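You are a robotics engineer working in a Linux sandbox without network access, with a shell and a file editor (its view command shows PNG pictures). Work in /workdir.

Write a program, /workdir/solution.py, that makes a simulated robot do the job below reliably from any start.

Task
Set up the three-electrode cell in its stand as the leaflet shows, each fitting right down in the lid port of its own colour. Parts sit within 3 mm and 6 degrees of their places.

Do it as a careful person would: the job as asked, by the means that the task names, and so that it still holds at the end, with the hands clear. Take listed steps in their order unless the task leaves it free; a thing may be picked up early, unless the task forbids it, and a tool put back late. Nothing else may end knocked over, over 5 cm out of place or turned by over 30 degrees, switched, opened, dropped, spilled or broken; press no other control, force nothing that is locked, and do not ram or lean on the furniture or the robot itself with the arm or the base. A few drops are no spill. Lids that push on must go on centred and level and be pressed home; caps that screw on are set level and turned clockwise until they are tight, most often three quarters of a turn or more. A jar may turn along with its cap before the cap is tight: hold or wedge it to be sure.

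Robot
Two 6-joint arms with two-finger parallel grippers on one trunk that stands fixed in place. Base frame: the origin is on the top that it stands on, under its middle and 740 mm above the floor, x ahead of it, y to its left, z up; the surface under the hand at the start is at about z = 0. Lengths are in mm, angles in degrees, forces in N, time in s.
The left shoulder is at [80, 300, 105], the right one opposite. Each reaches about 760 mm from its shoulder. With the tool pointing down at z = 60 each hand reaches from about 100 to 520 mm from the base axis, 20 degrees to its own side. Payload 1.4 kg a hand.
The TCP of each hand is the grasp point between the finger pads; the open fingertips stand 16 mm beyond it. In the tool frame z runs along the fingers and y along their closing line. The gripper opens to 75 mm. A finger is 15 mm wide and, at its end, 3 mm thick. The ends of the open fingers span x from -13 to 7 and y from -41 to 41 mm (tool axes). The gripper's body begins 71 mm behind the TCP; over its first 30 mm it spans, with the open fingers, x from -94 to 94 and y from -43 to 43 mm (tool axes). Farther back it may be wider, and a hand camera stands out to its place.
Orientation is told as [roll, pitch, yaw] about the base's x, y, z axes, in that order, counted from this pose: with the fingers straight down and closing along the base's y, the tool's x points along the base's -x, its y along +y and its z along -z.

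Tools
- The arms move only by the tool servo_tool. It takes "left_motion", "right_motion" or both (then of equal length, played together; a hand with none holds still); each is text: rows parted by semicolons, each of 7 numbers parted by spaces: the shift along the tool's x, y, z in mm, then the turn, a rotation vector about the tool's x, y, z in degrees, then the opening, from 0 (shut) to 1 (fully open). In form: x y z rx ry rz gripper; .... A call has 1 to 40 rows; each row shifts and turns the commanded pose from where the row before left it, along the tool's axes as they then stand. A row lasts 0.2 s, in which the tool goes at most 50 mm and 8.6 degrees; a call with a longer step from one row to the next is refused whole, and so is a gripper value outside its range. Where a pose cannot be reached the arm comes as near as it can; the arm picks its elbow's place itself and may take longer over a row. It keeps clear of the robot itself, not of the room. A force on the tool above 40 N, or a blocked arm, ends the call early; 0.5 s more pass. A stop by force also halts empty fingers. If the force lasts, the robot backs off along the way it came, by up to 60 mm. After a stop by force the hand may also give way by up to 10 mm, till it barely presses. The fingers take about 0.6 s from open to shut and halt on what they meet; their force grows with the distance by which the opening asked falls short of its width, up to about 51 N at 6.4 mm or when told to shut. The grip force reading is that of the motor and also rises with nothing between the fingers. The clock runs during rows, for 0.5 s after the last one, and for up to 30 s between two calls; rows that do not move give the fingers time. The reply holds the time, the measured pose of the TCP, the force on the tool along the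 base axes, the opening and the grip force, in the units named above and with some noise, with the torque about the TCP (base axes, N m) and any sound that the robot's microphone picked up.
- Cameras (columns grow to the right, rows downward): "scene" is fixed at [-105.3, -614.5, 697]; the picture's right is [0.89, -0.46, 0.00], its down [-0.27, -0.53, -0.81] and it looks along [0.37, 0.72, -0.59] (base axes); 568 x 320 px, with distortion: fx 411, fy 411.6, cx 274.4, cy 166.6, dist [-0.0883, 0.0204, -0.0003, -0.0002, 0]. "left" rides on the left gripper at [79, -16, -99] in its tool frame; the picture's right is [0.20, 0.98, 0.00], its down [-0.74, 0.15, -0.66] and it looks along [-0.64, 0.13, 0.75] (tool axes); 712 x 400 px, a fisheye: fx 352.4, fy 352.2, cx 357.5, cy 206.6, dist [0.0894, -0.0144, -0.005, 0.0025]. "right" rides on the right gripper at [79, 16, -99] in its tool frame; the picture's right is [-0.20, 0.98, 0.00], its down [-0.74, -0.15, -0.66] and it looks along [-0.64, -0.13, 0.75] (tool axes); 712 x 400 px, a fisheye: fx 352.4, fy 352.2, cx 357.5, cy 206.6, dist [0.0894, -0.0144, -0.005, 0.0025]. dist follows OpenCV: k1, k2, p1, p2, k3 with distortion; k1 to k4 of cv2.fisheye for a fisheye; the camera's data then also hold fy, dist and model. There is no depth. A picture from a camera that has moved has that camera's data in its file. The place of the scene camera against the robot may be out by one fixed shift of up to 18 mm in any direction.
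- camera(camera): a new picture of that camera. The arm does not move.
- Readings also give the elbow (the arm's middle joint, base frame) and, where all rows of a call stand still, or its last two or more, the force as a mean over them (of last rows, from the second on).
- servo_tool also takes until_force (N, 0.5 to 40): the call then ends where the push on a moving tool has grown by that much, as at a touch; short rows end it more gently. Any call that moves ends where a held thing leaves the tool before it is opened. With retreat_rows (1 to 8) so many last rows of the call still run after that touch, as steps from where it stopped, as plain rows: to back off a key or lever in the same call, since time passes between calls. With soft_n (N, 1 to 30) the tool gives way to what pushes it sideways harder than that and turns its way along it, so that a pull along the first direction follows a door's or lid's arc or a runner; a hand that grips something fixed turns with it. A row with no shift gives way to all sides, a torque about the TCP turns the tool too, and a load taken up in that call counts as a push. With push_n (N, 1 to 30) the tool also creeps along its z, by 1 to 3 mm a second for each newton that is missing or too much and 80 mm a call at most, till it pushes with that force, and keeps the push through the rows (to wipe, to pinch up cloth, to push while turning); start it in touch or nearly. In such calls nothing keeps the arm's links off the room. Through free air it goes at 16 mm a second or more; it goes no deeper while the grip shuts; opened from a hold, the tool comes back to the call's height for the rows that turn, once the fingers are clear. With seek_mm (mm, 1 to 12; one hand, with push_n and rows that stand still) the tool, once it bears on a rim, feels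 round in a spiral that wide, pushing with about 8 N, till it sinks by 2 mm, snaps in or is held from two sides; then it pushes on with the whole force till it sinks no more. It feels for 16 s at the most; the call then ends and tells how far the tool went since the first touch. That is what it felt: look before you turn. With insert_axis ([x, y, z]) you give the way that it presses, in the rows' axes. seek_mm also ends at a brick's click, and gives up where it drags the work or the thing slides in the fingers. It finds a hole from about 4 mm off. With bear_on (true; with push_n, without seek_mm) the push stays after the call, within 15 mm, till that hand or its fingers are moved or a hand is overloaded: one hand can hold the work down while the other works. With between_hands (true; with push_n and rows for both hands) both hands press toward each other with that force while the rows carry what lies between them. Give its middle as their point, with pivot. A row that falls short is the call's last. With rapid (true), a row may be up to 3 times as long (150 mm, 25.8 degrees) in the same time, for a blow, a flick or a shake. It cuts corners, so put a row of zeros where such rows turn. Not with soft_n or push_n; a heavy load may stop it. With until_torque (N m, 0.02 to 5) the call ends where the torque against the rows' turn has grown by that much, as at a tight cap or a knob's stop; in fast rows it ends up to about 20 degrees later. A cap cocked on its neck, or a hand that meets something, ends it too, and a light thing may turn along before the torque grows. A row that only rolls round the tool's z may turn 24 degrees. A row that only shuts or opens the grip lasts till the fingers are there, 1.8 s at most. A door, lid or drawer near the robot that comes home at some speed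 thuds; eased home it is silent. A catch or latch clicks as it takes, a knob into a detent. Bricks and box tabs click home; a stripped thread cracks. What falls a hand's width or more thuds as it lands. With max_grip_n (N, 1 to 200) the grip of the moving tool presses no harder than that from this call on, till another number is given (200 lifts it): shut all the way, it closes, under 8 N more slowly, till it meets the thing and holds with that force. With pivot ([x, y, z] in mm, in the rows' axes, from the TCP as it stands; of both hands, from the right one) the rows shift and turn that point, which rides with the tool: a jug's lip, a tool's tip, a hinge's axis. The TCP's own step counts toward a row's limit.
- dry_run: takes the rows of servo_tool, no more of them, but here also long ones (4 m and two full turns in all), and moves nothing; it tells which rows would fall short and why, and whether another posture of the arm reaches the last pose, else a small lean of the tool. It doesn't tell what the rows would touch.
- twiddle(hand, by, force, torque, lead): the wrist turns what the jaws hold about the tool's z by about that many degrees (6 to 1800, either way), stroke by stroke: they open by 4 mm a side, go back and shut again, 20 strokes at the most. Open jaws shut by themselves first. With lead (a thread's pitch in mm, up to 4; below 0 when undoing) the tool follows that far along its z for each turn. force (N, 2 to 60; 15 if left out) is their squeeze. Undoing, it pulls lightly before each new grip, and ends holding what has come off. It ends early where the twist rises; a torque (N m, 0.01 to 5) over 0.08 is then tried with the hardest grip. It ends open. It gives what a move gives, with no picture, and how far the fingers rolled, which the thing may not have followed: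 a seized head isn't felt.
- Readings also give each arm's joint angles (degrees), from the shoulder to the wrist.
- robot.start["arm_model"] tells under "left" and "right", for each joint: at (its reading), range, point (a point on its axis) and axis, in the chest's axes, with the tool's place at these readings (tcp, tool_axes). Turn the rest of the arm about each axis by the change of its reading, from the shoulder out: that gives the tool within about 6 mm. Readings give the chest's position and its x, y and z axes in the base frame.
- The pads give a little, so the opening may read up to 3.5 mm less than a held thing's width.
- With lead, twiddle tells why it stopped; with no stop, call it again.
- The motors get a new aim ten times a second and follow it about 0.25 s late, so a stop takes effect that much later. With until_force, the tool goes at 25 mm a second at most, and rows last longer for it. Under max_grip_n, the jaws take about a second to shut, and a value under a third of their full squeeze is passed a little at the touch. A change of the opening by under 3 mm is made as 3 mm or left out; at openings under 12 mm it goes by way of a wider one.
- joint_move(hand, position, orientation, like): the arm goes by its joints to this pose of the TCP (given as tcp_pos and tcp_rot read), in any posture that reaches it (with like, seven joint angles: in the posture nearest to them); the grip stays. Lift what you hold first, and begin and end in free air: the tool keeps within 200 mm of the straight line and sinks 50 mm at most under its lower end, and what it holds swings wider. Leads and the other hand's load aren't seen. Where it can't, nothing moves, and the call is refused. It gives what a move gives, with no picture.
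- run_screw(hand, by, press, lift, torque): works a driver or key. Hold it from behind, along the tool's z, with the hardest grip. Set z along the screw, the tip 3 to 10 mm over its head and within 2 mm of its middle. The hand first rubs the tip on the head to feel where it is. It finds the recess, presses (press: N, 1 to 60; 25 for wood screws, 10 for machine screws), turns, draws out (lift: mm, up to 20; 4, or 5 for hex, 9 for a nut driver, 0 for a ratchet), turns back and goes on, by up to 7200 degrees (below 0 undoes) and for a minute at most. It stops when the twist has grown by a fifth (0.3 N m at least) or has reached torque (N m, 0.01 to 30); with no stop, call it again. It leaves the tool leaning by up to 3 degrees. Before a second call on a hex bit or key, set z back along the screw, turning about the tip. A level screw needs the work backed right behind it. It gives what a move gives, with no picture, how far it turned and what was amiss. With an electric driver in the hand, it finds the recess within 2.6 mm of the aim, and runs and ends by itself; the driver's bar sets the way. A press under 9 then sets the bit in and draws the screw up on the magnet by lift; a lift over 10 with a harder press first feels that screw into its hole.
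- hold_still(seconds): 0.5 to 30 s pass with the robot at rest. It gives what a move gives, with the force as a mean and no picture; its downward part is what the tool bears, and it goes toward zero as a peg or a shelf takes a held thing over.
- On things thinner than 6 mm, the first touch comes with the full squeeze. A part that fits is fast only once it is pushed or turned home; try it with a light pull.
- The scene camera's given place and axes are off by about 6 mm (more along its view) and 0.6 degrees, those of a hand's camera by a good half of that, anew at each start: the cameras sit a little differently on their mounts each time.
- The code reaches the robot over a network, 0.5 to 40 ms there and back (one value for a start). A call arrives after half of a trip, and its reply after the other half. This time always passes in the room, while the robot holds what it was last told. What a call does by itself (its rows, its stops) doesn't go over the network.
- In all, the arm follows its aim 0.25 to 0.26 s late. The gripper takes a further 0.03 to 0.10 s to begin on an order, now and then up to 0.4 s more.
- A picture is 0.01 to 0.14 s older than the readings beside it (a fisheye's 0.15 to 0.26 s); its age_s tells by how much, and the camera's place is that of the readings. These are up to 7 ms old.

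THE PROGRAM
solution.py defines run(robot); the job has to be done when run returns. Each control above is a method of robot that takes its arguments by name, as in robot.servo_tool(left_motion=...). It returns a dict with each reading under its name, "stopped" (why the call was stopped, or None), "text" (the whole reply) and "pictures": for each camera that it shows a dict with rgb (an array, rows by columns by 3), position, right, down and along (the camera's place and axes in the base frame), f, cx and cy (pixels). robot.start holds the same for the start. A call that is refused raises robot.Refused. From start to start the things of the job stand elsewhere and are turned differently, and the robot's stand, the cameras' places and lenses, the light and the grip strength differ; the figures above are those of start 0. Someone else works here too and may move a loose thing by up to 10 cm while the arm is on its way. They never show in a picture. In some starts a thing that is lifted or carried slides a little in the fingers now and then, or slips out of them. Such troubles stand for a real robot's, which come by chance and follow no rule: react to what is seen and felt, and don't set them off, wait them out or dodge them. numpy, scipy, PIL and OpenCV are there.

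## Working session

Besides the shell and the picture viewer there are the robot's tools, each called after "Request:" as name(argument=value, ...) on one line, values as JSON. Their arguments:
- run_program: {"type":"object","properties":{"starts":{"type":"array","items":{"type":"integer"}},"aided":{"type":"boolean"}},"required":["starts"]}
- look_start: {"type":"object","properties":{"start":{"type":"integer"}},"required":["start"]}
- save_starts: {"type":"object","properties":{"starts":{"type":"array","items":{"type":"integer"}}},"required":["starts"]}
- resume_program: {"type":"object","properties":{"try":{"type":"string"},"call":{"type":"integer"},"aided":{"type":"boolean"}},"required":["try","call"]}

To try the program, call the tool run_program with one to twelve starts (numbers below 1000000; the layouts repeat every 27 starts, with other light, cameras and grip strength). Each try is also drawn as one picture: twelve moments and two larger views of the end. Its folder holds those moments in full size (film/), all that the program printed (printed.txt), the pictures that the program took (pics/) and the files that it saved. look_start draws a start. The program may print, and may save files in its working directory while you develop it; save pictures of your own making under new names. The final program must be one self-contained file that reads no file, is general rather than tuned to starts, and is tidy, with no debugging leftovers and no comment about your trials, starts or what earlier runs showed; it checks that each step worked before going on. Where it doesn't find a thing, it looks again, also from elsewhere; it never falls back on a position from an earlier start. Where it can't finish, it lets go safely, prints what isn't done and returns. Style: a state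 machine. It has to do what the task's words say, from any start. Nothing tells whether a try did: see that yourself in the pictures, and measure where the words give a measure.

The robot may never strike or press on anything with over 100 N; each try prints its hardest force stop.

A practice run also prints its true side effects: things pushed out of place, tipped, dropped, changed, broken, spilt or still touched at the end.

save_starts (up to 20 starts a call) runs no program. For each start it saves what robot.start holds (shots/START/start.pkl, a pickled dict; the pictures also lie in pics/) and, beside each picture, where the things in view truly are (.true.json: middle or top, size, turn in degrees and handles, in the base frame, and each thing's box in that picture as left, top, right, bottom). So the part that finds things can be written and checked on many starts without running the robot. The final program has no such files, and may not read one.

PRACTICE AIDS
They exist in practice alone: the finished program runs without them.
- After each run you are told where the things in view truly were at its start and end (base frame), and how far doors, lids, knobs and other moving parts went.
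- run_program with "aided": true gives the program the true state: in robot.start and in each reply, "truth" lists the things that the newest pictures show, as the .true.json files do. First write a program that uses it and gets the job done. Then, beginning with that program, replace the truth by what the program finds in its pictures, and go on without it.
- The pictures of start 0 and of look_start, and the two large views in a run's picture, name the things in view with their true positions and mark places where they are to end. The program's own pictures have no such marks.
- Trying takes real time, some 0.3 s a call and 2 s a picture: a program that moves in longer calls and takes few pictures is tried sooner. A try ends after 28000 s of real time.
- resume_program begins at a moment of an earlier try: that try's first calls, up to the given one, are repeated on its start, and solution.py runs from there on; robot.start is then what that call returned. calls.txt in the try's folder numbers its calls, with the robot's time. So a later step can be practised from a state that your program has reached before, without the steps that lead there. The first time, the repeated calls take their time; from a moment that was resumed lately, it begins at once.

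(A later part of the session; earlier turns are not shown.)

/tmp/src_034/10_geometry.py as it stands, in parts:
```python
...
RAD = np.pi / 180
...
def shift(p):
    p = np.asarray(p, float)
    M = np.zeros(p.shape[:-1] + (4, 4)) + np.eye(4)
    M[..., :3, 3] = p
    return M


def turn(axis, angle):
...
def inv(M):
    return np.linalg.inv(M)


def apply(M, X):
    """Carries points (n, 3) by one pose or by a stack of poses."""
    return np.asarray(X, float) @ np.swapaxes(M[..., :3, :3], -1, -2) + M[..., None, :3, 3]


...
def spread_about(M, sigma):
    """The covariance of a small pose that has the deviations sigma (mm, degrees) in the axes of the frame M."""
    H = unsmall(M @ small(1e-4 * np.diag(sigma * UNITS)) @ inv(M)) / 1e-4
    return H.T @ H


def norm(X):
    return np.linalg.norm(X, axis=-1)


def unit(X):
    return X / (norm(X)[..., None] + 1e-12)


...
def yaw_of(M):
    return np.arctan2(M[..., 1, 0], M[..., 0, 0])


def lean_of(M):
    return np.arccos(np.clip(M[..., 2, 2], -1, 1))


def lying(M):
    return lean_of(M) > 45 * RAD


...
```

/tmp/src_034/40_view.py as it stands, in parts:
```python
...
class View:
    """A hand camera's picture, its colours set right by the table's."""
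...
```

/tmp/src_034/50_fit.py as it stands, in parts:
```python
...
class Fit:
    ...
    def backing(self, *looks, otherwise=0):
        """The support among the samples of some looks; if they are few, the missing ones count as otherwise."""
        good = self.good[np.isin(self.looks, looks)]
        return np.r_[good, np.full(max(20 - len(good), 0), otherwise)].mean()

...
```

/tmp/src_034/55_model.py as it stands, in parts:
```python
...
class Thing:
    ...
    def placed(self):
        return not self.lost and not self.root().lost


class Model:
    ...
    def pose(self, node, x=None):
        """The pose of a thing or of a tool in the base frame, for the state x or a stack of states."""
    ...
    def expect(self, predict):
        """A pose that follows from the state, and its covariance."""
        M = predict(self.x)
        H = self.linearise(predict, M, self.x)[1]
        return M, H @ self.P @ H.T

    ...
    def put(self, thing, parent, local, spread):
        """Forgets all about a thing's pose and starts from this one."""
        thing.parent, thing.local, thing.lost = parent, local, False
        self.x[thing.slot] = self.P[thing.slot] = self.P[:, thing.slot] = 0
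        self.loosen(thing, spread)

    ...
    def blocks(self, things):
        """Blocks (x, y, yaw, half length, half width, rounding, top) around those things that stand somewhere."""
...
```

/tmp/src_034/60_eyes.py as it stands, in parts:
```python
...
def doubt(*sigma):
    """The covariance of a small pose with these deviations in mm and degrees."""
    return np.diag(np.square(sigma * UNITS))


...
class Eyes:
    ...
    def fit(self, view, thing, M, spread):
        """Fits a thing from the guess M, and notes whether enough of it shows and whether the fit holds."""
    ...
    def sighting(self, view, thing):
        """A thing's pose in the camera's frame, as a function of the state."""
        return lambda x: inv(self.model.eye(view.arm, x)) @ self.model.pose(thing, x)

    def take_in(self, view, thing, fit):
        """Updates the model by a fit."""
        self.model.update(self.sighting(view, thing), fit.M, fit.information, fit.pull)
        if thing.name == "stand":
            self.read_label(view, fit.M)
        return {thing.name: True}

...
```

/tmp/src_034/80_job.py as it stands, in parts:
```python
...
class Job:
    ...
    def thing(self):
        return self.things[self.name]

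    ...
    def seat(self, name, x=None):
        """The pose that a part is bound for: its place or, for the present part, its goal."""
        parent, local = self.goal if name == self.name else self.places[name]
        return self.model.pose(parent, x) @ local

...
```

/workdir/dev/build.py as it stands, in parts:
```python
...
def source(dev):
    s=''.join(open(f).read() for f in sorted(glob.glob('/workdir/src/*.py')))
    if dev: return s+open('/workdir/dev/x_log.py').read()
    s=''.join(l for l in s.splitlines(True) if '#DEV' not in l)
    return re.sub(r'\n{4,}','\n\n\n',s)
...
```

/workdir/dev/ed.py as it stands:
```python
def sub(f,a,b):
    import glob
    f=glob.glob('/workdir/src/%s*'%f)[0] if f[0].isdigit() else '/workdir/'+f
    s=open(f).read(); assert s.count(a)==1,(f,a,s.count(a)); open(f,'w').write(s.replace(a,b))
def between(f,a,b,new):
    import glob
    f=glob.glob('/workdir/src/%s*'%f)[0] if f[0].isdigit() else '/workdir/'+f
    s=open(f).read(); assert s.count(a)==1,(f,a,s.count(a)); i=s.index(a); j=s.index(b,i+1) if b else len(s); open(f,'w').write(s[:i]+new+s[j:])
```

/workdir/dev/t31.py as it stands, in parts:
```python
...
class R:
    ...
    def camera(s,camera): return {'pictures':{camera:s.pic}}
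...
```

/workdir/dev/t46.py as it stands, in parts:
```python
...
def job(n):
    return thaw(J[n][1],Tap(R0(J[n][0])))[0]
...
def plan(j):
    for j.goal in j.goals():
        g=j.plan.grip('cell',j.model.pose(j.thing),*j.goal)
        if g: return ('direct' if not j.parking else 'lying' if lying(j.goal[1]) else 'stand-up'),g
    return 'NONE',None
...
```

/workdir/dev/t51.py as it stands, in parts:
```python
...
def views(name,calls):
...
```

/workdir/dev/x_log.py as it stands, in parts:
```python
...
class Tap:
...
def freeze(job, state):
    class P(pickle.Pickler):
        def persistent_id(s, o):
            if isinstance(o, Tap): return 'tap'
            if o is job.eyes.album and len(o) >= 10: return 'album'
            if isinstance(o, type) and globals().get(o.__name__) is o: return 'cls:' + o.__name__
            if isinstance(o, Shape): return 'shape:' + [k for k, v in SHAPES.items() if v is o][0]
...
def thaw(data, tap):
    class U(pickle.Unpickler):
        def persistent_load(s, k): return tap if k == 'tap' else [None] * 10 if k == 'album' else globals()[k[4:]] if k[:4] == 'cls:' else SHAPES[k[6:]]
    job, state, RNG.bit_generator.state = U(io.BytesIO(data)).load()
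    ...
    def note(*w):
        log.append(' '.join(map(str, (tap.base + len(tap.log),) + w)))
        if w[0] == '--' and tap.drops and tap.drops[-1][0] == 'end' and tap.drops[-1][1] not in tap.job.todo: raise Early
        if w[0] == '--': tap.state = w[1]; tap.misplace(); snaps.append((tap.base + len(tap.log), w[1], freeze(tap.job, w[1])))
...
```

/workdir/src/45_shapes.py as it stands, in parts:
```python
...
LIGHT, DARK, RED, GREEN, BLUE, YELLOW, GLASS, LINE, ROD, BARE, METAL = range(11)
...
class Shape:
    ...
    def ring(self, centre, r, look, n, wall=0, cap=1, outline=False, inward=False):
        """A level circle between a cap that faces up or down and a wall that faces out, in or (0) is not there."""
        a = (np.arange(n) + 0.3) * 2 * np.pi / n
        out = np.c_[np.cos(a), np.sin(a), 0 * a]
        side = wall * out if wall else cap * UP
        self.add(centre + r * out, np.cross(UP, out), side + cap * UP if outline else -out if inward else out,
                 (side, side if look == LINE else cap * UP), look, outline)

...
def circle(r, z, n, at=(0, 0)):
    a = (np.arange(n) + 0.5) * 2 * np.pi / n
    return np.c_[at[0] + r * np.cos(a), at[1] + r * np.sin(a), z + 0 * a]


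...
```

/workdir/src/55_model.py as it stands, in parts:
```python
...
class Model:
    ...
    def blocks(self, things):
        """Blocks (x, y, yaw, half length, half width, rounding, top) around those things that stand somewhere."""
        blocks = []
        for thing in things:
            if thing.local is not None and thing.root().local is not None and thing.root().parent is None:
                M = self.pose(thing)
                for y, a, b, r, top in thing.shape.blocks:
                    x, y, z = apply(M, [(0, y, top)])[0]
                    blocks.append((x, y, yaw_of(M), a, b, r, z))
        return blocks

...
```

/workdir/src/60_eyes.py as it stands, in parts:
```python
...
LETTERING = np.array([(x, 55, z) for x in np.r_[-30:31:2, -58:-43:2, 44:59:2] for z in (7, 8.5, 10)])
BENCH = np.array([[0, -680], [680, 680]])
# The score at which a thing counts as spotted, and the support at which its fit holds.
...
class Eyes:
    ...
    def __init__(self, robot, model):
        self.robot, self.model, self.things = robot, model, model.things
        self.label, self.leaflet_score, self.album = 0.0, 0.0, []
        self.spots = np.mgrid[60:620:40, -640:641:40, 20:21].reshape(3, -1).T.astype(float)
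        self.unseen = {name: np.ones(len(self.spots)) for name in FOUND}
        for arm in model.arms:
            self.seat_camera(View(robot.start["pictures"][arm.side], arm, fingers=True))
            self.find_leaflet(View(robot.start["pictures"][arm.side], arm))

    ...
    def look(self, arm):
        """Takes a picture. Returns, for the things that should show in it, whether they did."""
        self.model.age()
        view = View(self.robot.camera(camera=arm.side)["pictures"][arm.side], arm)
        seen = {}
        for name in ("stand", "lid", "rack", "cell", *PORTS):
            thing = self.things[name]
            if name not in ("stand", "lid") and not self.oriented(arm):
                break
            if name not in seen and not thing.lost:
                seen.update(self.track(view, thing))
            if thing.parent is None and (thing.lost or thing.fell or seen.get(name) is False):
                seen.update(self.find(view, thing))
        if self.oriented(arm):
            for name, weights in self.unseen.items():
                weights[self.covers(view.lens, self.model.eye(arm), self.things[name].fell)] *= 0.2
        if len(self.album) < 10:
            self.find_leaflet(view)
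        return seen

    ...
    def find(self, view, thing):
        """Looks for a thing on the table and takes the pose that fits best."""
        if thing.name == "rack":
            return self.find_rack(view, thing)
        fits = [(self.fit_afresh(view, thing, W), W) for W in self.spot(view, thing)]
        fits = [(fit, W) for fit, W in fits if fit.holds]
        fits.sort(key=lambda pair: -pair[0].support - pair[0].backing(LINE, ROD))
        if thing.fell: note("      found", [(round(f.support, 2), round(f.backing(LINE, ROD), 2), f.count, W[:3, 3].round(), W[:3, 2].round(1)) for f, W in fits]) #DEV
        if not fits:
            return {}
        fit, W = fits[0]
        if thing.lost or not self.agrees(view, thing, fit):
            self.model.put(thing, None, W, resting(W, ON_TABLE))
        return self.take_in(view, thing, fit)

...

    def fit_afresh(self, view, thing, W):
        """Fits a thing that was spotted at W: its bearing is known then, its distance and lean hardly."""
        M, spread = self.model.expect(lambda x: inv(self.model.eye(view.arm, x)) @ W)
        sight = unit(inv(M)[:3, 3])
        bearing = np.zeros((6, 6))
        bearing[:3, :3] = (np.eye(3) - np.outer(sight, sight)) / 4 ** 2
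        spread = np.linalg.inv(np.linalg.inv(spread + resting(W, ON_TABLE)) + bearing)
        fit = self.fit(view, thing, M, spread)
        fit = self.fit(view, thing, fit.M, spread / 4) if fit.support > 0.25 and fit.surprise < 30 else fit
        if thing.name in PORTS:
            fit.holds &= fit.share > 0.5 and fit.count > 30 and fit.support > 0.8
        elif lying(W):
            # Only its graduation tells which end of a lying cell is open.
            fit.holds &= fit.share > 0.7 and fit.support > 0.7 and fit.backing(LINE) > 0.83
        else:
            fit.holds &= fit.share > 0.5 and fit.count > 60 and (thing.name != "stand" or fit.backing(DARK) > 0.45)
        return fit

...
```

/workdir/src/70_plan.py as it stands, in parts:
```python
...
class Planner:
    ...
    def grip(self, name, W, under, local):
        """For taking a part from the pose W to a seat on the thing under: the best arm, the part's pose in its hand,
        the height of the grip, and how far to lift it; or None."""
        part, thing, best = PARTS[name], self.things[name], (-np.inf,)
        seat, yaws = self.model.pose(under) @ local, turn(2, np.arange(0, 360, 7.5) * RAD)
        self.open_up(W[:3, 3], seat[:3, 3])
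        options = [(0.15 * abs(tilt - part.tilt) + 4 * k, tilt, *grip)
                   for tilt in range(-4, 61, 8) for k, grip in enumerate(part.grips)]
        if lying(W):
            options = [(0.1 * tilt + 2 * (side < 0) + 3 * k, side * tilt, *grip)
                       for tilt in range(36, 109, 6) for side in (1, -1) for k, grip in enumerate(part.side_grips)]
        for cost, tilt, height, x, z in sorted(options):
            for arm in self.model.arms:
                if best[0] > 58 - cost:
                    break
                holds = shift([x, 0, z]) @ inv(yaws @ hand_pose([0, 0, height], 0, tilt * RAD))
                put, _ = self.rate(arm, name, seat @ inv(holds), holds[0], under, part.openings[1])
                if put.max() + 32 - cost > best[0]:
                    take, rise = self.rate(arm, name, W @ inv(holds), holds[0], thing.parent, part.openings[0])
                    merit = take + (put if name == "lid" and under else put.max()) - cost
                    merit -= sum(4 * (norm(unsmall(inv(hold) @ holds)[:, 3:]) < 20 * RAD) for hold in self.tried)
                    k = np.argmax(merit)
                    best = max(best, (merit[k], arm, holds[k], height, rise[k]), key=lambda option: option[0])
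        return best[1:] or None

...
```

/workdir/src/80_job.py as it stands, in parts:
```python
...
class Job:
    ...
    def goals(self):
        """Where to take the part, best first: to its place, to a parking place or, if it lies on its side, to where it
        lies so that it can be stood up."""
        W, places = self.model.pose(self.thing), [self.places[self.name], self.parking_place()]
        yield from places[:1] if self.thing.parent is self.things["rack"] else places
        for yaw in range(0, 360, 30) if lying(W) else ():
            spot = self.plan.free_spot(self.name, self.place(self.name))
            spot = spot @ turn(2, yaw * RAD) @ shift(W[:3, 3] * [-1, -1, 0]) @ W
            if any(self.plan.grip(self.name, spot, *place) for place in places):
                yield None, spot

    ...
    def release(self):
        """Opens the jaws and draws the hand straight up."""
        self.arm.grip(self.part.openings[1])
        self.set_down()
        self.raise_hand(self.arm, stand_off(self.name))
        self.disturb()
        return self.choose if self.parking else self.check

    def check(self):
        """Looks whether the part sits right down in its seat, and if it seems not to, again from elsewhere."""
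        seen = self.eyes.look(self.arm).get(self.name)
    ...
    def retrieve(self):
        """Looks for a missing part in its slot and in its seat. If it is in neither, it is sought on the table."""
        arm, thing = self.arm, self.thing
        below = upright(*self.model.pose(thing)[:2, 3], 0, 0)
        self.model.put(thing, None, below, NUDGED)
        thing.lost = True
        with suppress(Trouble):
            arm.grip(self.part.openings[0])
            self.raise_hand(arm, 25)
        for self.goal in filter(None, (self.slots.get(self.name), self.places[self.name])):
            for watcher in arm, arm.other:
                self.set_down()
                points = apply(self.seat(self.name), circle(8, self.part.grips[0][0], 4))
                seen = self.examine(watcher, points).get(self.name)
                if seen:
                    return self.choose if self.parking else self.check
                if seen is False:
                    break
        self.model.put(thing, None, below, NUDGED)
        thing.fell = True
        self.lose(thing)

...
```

```bash
cd /workdir/dev; grep -n "def spread_about" -A8 ../src/*.py; sed -n 1,16p ../src/45_shapes.py; cat > t52.py <<'E'
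from t51 import *
LEAN=shift([12.3,0,57])@turn(1,58*RAD)@shift([0,0,-35])
PER=[(turn(2,a*RAD)@LEAN,spread_about(inv(LEAN),np.array([1,1,0.7,1.2,1.2,6.]))) for a in range(0,360,15)]
PER+=[(shift(p),doubt(5,5,.3,.5,.5,0)) for p in np.vstack([circle(13,35,6),circle(27,35,12)])]
if __name__=='__main__':
  C=[('033_start4',range(37,66)),('033_start5',range(22,50)),('033_start13',range(18,48)),('033_start7',range(32,62)),('033_start0',range(0,40)),('033_start24',range(0,30)),('031_start1',range(0,40)),('031_start6',range(0,40))]
  for name,calls in C[int(sys.argv[1])::2]:
    print(name)
    for c,j,arm,v,T in views(name,calls):
        st=j.things['stand']; S=j.model.pose(st); t=time.time(); F=[]
        for k,(P,sp) in enumerate(PER):
            M,spread=j.model.expect(lambda x: j.eyes.sighting(v,st)(x)@P)
            F.append((j.eyes.fit(v,j.things['cell'],M,spread+sp),k))
        eye=inv(S)@j.model.eye(arm); line=''
        for part in F[:24],F[24:]:
            f,k=max(part,key=lambda p:p[0].support+p[0].backing(LINE) if p[0].count>40 else 0); W=eye@f.M
            line+=' | %2d s%.2f l%.2f n%d sh%.1f su%2.0f %s %.0f'%(k,f.support,f.backing(LINE),f.count,f.share,min(f.surprise,99),apply(W,[(0,0,35)])[0].round(),lean_of(W)/RAD)
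        print(' ',c,'e%.0f'%(np.arcsin(unit(eye[:3,3])[2])/RAD),line,flush=True)
E
(OMP_NUM_THREADS=1 timeout 560 python3 t52.py 0 > /tmp/o0 2>&1 & OMP_NUM_THREADS=1 timeout 560 python3 t52.py 1 > /tmp/o1 2>&1; wait); cat /tmp/o0 /tmp/o1 | sed 's/\.\]/]/g; s/\. / /g; s/  */ /g; s/0\././g' | awk '/start/{p=($0~/033_start(4|5|13|7)$/); print; next} p{print; next} {n=split($0,a," | "); for(i=1;i<=NF;i++) if($i~/^[sl]\./) printf "%s",$i; printf "  "}'
```

```text
../src/10_geometry.py:72:def spread_about(M, sigma):
../src/10_geometry.py-73-    """The covariance of a small pose that has the deviations sigma (mm, degrees) in the axes of the frame M."""
../src/10_geometry.py-74-    H = unsmall(M @ small(1e-4 * np.diag(sigma * UNITS)) @ inv(M)) / 1e-4
../src/10_geometry.py-75-    return H.T @ H
../src/10_geometry.py-76-
../src/10_geometry.py-77-
../src/10_geometry.py-78-def norm(X):
../src/10_geometry.py-79-    return np.linalg.norm(X, axis=-1)
../src/10_geometry.py-80-


# ---------------------------------------------------------------- what the things look like

# How an edge shows: the mix of red, green and blue that is greater on its inner side. LINE is a thin light line, and
# ROD a shaft of any colour that has like edges on both sides. BARE and METAL are looks of areas only.
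LIGHT, DARK, RED, GREEN, BLUE, YELLOW, GLASS, LINE, ROD, BARE, METAL = range(11)
MIX = np.array([[0.33, 0.4, 0.27], [-0.33, -0.4, -0.27], [0.6, -0.5, -0.3], [-0.6, 0.7, -0.5], [-0.7, -0.2, 0.6],
                [0.45, 0.3, -0.75], [0.9, 0.9, -0.8], [0.6, 0.8, 0.5], [0, 0, 0]], np.float32)
ROD_RADIUS, BEVEL = 2.95, 0.2


class Shape:
    """A thing as edge samples to fit, solids that hide them, stances to find it in, and blocks (middle along y,
    half length, half width, rounding, top) to keep clear of."""

033_start4
 37 e59 | 0 s.83 l.89 n86 sh1.0 su 9 [12 -3 56] 59 | 40 s.20 l.51 n204 sh1.0 su 7 [ 8 -21 70] 1
 41 e81 | 0 s.56 l.72 n105 sh1.0 su11 [13 -6 56] 58 | 40 s.51 l.00 n139 sh.9 su11 [ 8 -10 70] 1
 43 e86 | 11 s.28 l.32 n80 sh.8 su 6 [-12 6 57] 60 | 25 s.51 l.00 n160 sh1.0 su 5 [-4 5 70] 1
 45 e82 | 20 s.26 l.29 n104 sh1.0 su10 [ 6 -9 57] 57 | 24 s.25 l.21 n222 sh1.0 su 9 [21 -3 70] 0
 47 e73 | 0 s.62 l.25 n47 sh.4 su 8 [12 -4 57] 59 | 25 s.35 l.45 n42 sh.5 su11 [13 3 70] 0
 49 e73 | 14 s.29 l.40 n43 sh.4 su39 [ -6 -17 57] 60 | 27 s.31 l.40 n64 sh.6 su 6 [ -5 -16 70] 0
 55 e77 | 1 s.50 l.67 n100 sh1.0 su32 [ 5 -2 57] 56 | 40 s.30 l.26 n185 sh.8 su10 [ 31 -10 70] 0
 57 e70 | 23 s.73 l.87 n101 sh1.0 su 1 [13 -4 56] 59 | 29 s.22 l.31 n209 sh1.0 su17 [23 11 70] 0
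033_start13
 18 e56 | 9 s.86 l.89 n97 sh1.0 su 2 [-8 10 57] 58 | 29 s.20 l.42 n225 sh1.0 su 7 [21 1 70] 0
 22 e84 | 17 s.36 l.46 n104 sh1.0 su18 [-7 -7 58] 56 | 33 s.24 l.35 n204 sh1.0 su12 [-23 33 70] 0
 24 e81 | 10 s.66 l.75 n90 sh.8 su11 [-7 11 57] 59 | 28 s.61 l.00 n150 sh.7 su12 [-11 -4 69] 0
 26 e66 | 8 s.61 l.72 n101 sh1.0 su21 [-5 3 57] 55 | 39 s.31 l.46 n189 sh1.0 su20 [-15 -27 70] 0
 28 e75 | 9 s.73 l.71 n95 sh.9 su 2 [-8 10 56] 58 | 36 s.19 l.40 n226 sh1.0 su 5 [-21 3 70] 0
 34 e67 | 9 s.69 l.57 n101 sh1.0 su 2 [-8 10 56] 58 | 25 s.21 l.52 n224 sh1.0 su 1 [ 1 17 70] 0
 44 e70 | 18 s.35 l.53 n77 sh.9 su18 [-6 -7 58] 56 | 28 s.30 l.48 n218 sh.8 su14 [-18 -18 70] 0
 46 e46 | 0 s.48 l.00 n22 sh.2 su20 [16 -6 56] 61 | 41 s.54 l.20 n55 sh.2 su 0 [25 -7 70] 0
033_start0
s.25l.38s.18l.41  s.24l.43s.24l.39  s.29l.36s.21l.43  s.19l.41s.12l.17  s.22l.21s.45l.00  031_start1
s.21l.37s.15l.39  s.35l.42s.21l.39  s.25l.40s.18l.47  s.28l.41s.21l.41  s.26l.54s.12l.45  s.39l.21s.26l.52  s.21l.37s.15l.50  s.34l.37s.23l.57  s.55l.00s.25l.36  033_start5
 22 e58 | 3 s.66 l.96 n98 sh1.0 su 8 [12 8 58] 58 | 27 s.19 l.48 n218 sh1.0 su15 [ -3 -23 70] 0
 26 e68 | 2 s.53 l.69 n102 sh1.0 su17 [ 6 2 58] 54 | 27 s.28 l.48 n224 sh1.0 su10 [ -4 -20 70] 0
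 28 e76 | 4 s.47 l.64 n104 sh1.0 su31 [ 5 3 57] 55 | 30 s.24 l.41 n228 sh1.0 su 9 [38 17 70] 0
 30 e86 | 2 s.76 l.93 n105 sh1.0 su 2 [11 7 56] 59 | 30 s.28 l.00 n160 sh1.0 su 7 [34 16 70] 1
 36 e69 | 1 s.72 l.74 n83 sh.9 su 9 [11 7 56] 58 | 41 s.28 l.29 n138 sh.8 su20 [25 16 70] 0
 42 e63 | 14 s.14 l.25 n44 sh.3 su14 [ -7 -12 58] 58 | 38 s.29 l.30 n93 sh.4 su29 [-13 -0 70] 1
033_start7
 32 e57 | 8 s.28 l.31 n101 sh.9 su40 [ 4 17 56] 60 | 27 s.80 l.82 n207 sh.8 su35 [ 10 -27 70] 0
 36 e75 | 19 s.34 l.39 n97 sh1.0 su 2 [ 4 -13 56] 60 | 28 s.71 l.46 n221 sh1.0 su11 [ 10 -26 70] 0
 38 e89 | 19 s.35 l.28 n104 sh1.0 su 1 [ 3 -11 57] 57 | 24 s.38 l.00 n123 sh.9 su 8 [ 0 -1 70] 0
 40 e78 | 8 s.22 l.43 n105 sh1.0 su40 [-6 -1 58] 54 | 28 s.51 l.39 n219 sh1.0 su11 [ 10 -26 70] 0
 44 e66 | 9 s.44 l.48 n102 sh1.0 su16 [-4 6 58] 54 | 28 s.65 l.68 n119 sh.5 su12 [ 11 -26 70] 0
 46 e66 | 14 s.33 l.36 n66 sh.8 su29 [-2 -6 59] 53 | 28 s.62 l.52 n220 sh1.0 su11 [ 10 -26 70] 0
 56 e65 | 13 s.47 l.65 n68 sh.5 su21 [-5 -5 59] 54 | 40 s.62 l.71 n102 sh.7 su 5 [ 11 -26 70] 0
 58 e64 | 21 s.32 l.32 n103 sh1.0 su18 [ 8 -1 58] 55 | 39 s.61 l.42 n227 sh1.0 su 0 [ 10 -26 70] 0
033_start24
s.25l.32s.22l.41  s.30l.30s.11l.20  s.24l.33s.12l.19  s.10l.20s.16l.10  s.19l.31s.14l.32  s.38l.48s.22l.37  031_start6
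s.19l.28s.21l.25  s.33l.45s.17l.42  s.29l.45s.17l.45  s.25l.43s.33l.25  s.16l.26s.17l.30  s.25l.39s.21l.30  s.28l.33s.24l.40  s.35l.36s.29l.31  s.29l.36s.25l.28  s.38l.42s.51l.44  
```

```bash
cd /workdir/dev; python3 - <<'E'
from ed import *
sub('60','''BENCH = np.array''','''# How the cell may come to rest when it falls onto the stand: leaning in the ring, or upright on top of it.
LEANING = shift([12.3, 0, 57]) @ turn(1, 58 * RAD) @ shift([0, 0, -35])
PERCHES = [(turn(2, yaw * RAD) @ LEANING, spread_about(inv(LEANING), np.array([1, 1, 0.7, 1.2, 1.2, 6])))
           for yaw in range(0, 360, 15)]
PERCHES += [(shift(at), doubt(5, 5, 0.3, 0.5, 0.5, 0)) for at in np.vstack([circle(13, 35, 6), circle(27, 35, 12)])]
BENCH = np.array''')
sub('60','''        self.label, self.leaflet_score, self.album = 0.0, 0.0, []''','''        self.label, self.leaflet_score, self.album, self.view = 0.0, 0.0, [], None''')
sub('60','''        view = View(self.robot.camera(camera=arm.side)''','''        view = self.view = View(self.robot.camera(camera=arm.side)''')
sub('60','''        if not fits:
            return {}
''','''        if not fits:
            return self.find_perched(view, thing) if thing.lost and thing.fell else {}
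''')
sub('60','''    def fit_afresh(self''','''    def find_perched(self, view, thing):
        """Looks whether the cell has fallen onto the stand's ring."""
        stand, fits = self.things["stand"], []
        for local, play in PERCHES if thing.name == "cell" and stand.placed() else ():
            M, spread = self.model.expect(lambda x: self.sighting(view, stand)(x) @ local)
            fit = self.fit(view, thing, M, spread + play)
            if fit.share > 0.5 and fit.support > 0.6 and fit.backing(LINE) > 0.65 and fit.surprise < 13:
                fits.append((fit.support + fit.backing(LINE), fit, local, play))
        note("      perched", [(round(f.support, 2), round(f.backing(LINE), 2), L[:3, 3].round()) for _, f, L, _ in fits]) #DEV
        if not fits:
            return {}
        _, fit, local, play = max(fits, key=lambda found: found[0])
        self.model.put(thing, stand, local, play)
        return self.take_in(view, thing, fit)

    def fit_afresh(self''')
sub('55','''                    blocks.append((x, y, yaw_of(M), a, b, r, z))''','''                    blocks.append((x, y, yaw_of(M), a, b, r, z + r * norm(M[2, :2])))''')
sub('70','''            options = [(0.1 * tilt + 2 * (side < 0) + 3 * k, side * tilt, *grip)
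                       for tilt in range(36, 109, 6) for side in (1, -1) for k, grip in enumerate(part.side_grips)]''','''            options = [(0.1 * tilt + 2 * (side < 0) + 3 * k, side * tilt, *grip) for side in (1, -1)
                       for tilt in range(round(lean_of(W) / RAD) - 54, 109, 6) for k, grip in enumerate(part.side_grips)]''')
sub('80','''if lying(W) else ():''','''if lying(W) and self.thing.parent is None else ():''')
sub('80','''                    return self.choose if self.parking else self.check
                if seen is False:''','''                    return self.choose if self.parking else self.check
                if self.eyes.find_perched(self.eyes.view, thing):
                    return self.choose
                if seen is False:''')
sub('80','''"""Looks for a missing part in its slot and in its seat. If it is in neither, it is sought on the table."""''','''"""Looks for a missing part in its slot and at its seat. If it is at neither, it is sought on the table."""''')
sub('dev/x_log.py','''            if o is job.eyes.album''','''            if isinstance(o, View): return 'view'
            if o is job.eyes.album''')
sub('dev/x_log.py','''return tap if k == 'tap' else''','''return tap if k == 'tap' else None if k == 'view' else''')
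E
awk 'length>120 && !/#DEV/ {print FILENAME": "FNR": "length}' ../src/*.py; cat build.py
cat > t53.py <<'E'
from t46 import *
for n in sorted(J)[int(sys.argv[1])::2]:
    line=''
    for k in range(n%4,24,4):
        j=job(n); t=j.things['cell']; j.model.put(t,j.things['stand'],*PERCHES[k]); j.name='cell'; j.plan.tried=[]; t0=time.time(); how,g=plan(j)
        line+=' %s%s'%(how[:3],'' if not g else '%s%d/%d'%(g[0].side[0],180-lean_of(g[1])/RAD,g[2]))
    print(n,line,flush=True)
E
(OMP_NUM_THREADS=1 timeout 560 python3 t53.py 0 > /tmp/o0 2>&1 & OMP_NUM_THREADS=1 timeout 560 python3 t53.py 1 > /tmp/o1 2>&1; wait); cat /tmp/o0 /tmp/o1
```

```text
../src/70_plan.py: 119: 121
import sys,glob,re
def key(n):
    import pickle
    f=glob.glob('/workdir/shots/%d/start.pkl'%n)
    s=pickle.load(open(f[0],'rb')) if f else pickle.load(open(sorted(glob.glob('/workdir/runs/*_start%d/log.pkl'%n))[-1],'rb'))[0]
    return [float(v) for v in list(s['left_tcp_pos'])+list(s['right_tcp_pos'])]
def source(dev):
    s=''.join(open(f).read() for f in sorted(glob.glob('/workdir/src/*.py')))
    if dev: return s+open('/workdir/dev/x_log.py').read()
    s=''.join(l for l in s.splitlines(True) if '#DEV' not in l)
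    return re.sub(r'\n{4,}','\n\n\n',s)
if __name__=='__main__':
    a=sys.argv[1:]
    s=source(a[:1]!=['final'])
    if len(a)>1: s=s.replace('RESUME = None','RESUME = %r'%((a[0],int(a[1]),*a[2:]),))
    import os
    if os.environ.get('DROPS'): s=s.replace('DROPS = None','DROPS = %r'%[(key(n),d) for n,d in eval(os.environ['DROPS']).items()])
    open('/workdir/solution.py','w').write(s)
0  dirl3/46 dirl40/46 dirl52/46 dirl40/46 dirl3/46 dirl9/46
2  dirl16/46 dirl34/46 dirl46/46 dirr46/46 dirl40/46 dirl3/46
4  dirr34/46 dirr40/46 dirr46/46 dirr40/46 dirr3/46 dirr3/46
6  dirr46/46 dirr40/46 dirr3/46 dirr3/46 dirr34/46 dirr46/46
8  dirr40/46 dirr46/46 dirr40/46 dirr34/46 dirl63/46 dirr9/46
10  dirr3/46 dirr40/46 dirr52/46 dirr40/46 dirr34/46 dirr9/46
12  dirr52/46 dirr40/46 dirr3/46 dirr3/46 dirr34/46 dirr46/46
14  dirr40/46 dirr21/46 dirl70/58 dirr34/46 dirr40/46 dirr46/46
16  dirr40/46 dirr3/46 dirl58/58 dirr40/46 dirr40/46 dirr46/46
18  dirl63/58 dirr40/46 dirr46/46 dirr46/46 dirr40/46 dirr9/46
20  dirl16/46 dirl3/46 dirl40/46 dirr28/46 dirl46/46 dirl34/46
22  dirl40/46 dirl3/46 dirl3/46 dirl34/46 dirl58/46 dirl46/46
24  dirr58/46 dirr40/46 dirr28/46 dirr28/46 dirr34/46 dirr46/46
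26  dirl52/46 dirl46/46 dirl34/46 dirl3/46 dirl3/46 dirl34/46
1  dirl52/46 dirl52/46 dirl34/46 dirl3/46 dirl3/46 dirl40/46
3  dirl46/46 dirl40/46 dirl3/46 dirl16/46 dirl46/46 dirl40/46
5  dirr3/46 dirr40/46 dirr52/46 dirr40/46 dirr34/46 dirr22/46
7  dirl46/58 dirr34/46 dirr40/46 dirr52/46 dirr40/46 dirr34/46
9  dirl28/46 dirl34/46 dirl40/46 dirl46/46 dirl40/46 dirl3/46
11  dirr46/46 dirr58/46 dirr40/46 dirr3/46 dirr3/46 dirr28/46
13  dirr63/35 dirl16/46 dirl63/46 dirr3/46 dirr28/46 dirl34/46
15  dirr28/46 dirl40/46 dirl34/46 dirr63/46 dirl3/46 dirl40/46
17  dirr40/46 dirr46/46 dirr40/46 dirr34/46 dirl63/46 dirr21/46
19  dirr40/46 dirr34/46 dirr9/46 dirr3/46 dirr40/46 dirr52/46
21  dirr40/46 dirr46/46 dirr40/46 dirr3/46 dirr9/46 dirr9/46
23  dirr40/46 dirr46/46 dirr40/46 dirr34/46 dirl46/58 dirr28/46
25  dirl46/58 dirr16/46 dirr40/46 dirr52/46 dirr40/46 dirr34/46
```

Request:
save_starts(starts=[4073])

```text
shots/4073: start.pkl, pics/000_scene.true.json, pics/000_right.true.json, pics/000_left.true.json
```

```bash
cd /workdir/dev; python3 - <<'E'
from ed import *
sub('70','''            options = [(0.1 * tilt + 2 * (side < 0) + 3 * k, side * tilt, *grip) for side in (1, -1)
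                       for tilt in range(round(lean_of(W) / RAD) - 54, 109, 6) for k, grip in enumerate(part.side_grips)]''','''            tilts = range(round(lean_of(W) / RAD) - 54, 109, 6)
            options = [(0.1 * tilt + 2 * (side < 0) + 3 * k, side * tilt, *grip)
                       for tilt in tilts for side in (1, -1) for k, grip in enumerate(part.side_grips)]''')
E
cd ..; grep -h "LET GO ('cell" runs/033_start0/notes.txt; ls shots/4073; DROPS="{**{n:[('cell','carry',r),('end','cell','x')] for n,r in {4:11,5:11,13:10,7:7,0:5,9:9,17:10,22:9,25:8,12:10,2:9}.items()},4073:[('end','cell','x')]}" python3 dev/build.py && python3 -m py_compile solution.py && grep -c "DROPS = \[" solution.py
```

```text
13    LET GO ('cell', 'carry', 6) of 15 [307.7, 179.7, 123.8] [([397.0, 269.0, 29.0], 90)]
pics
start.pkl
1
```

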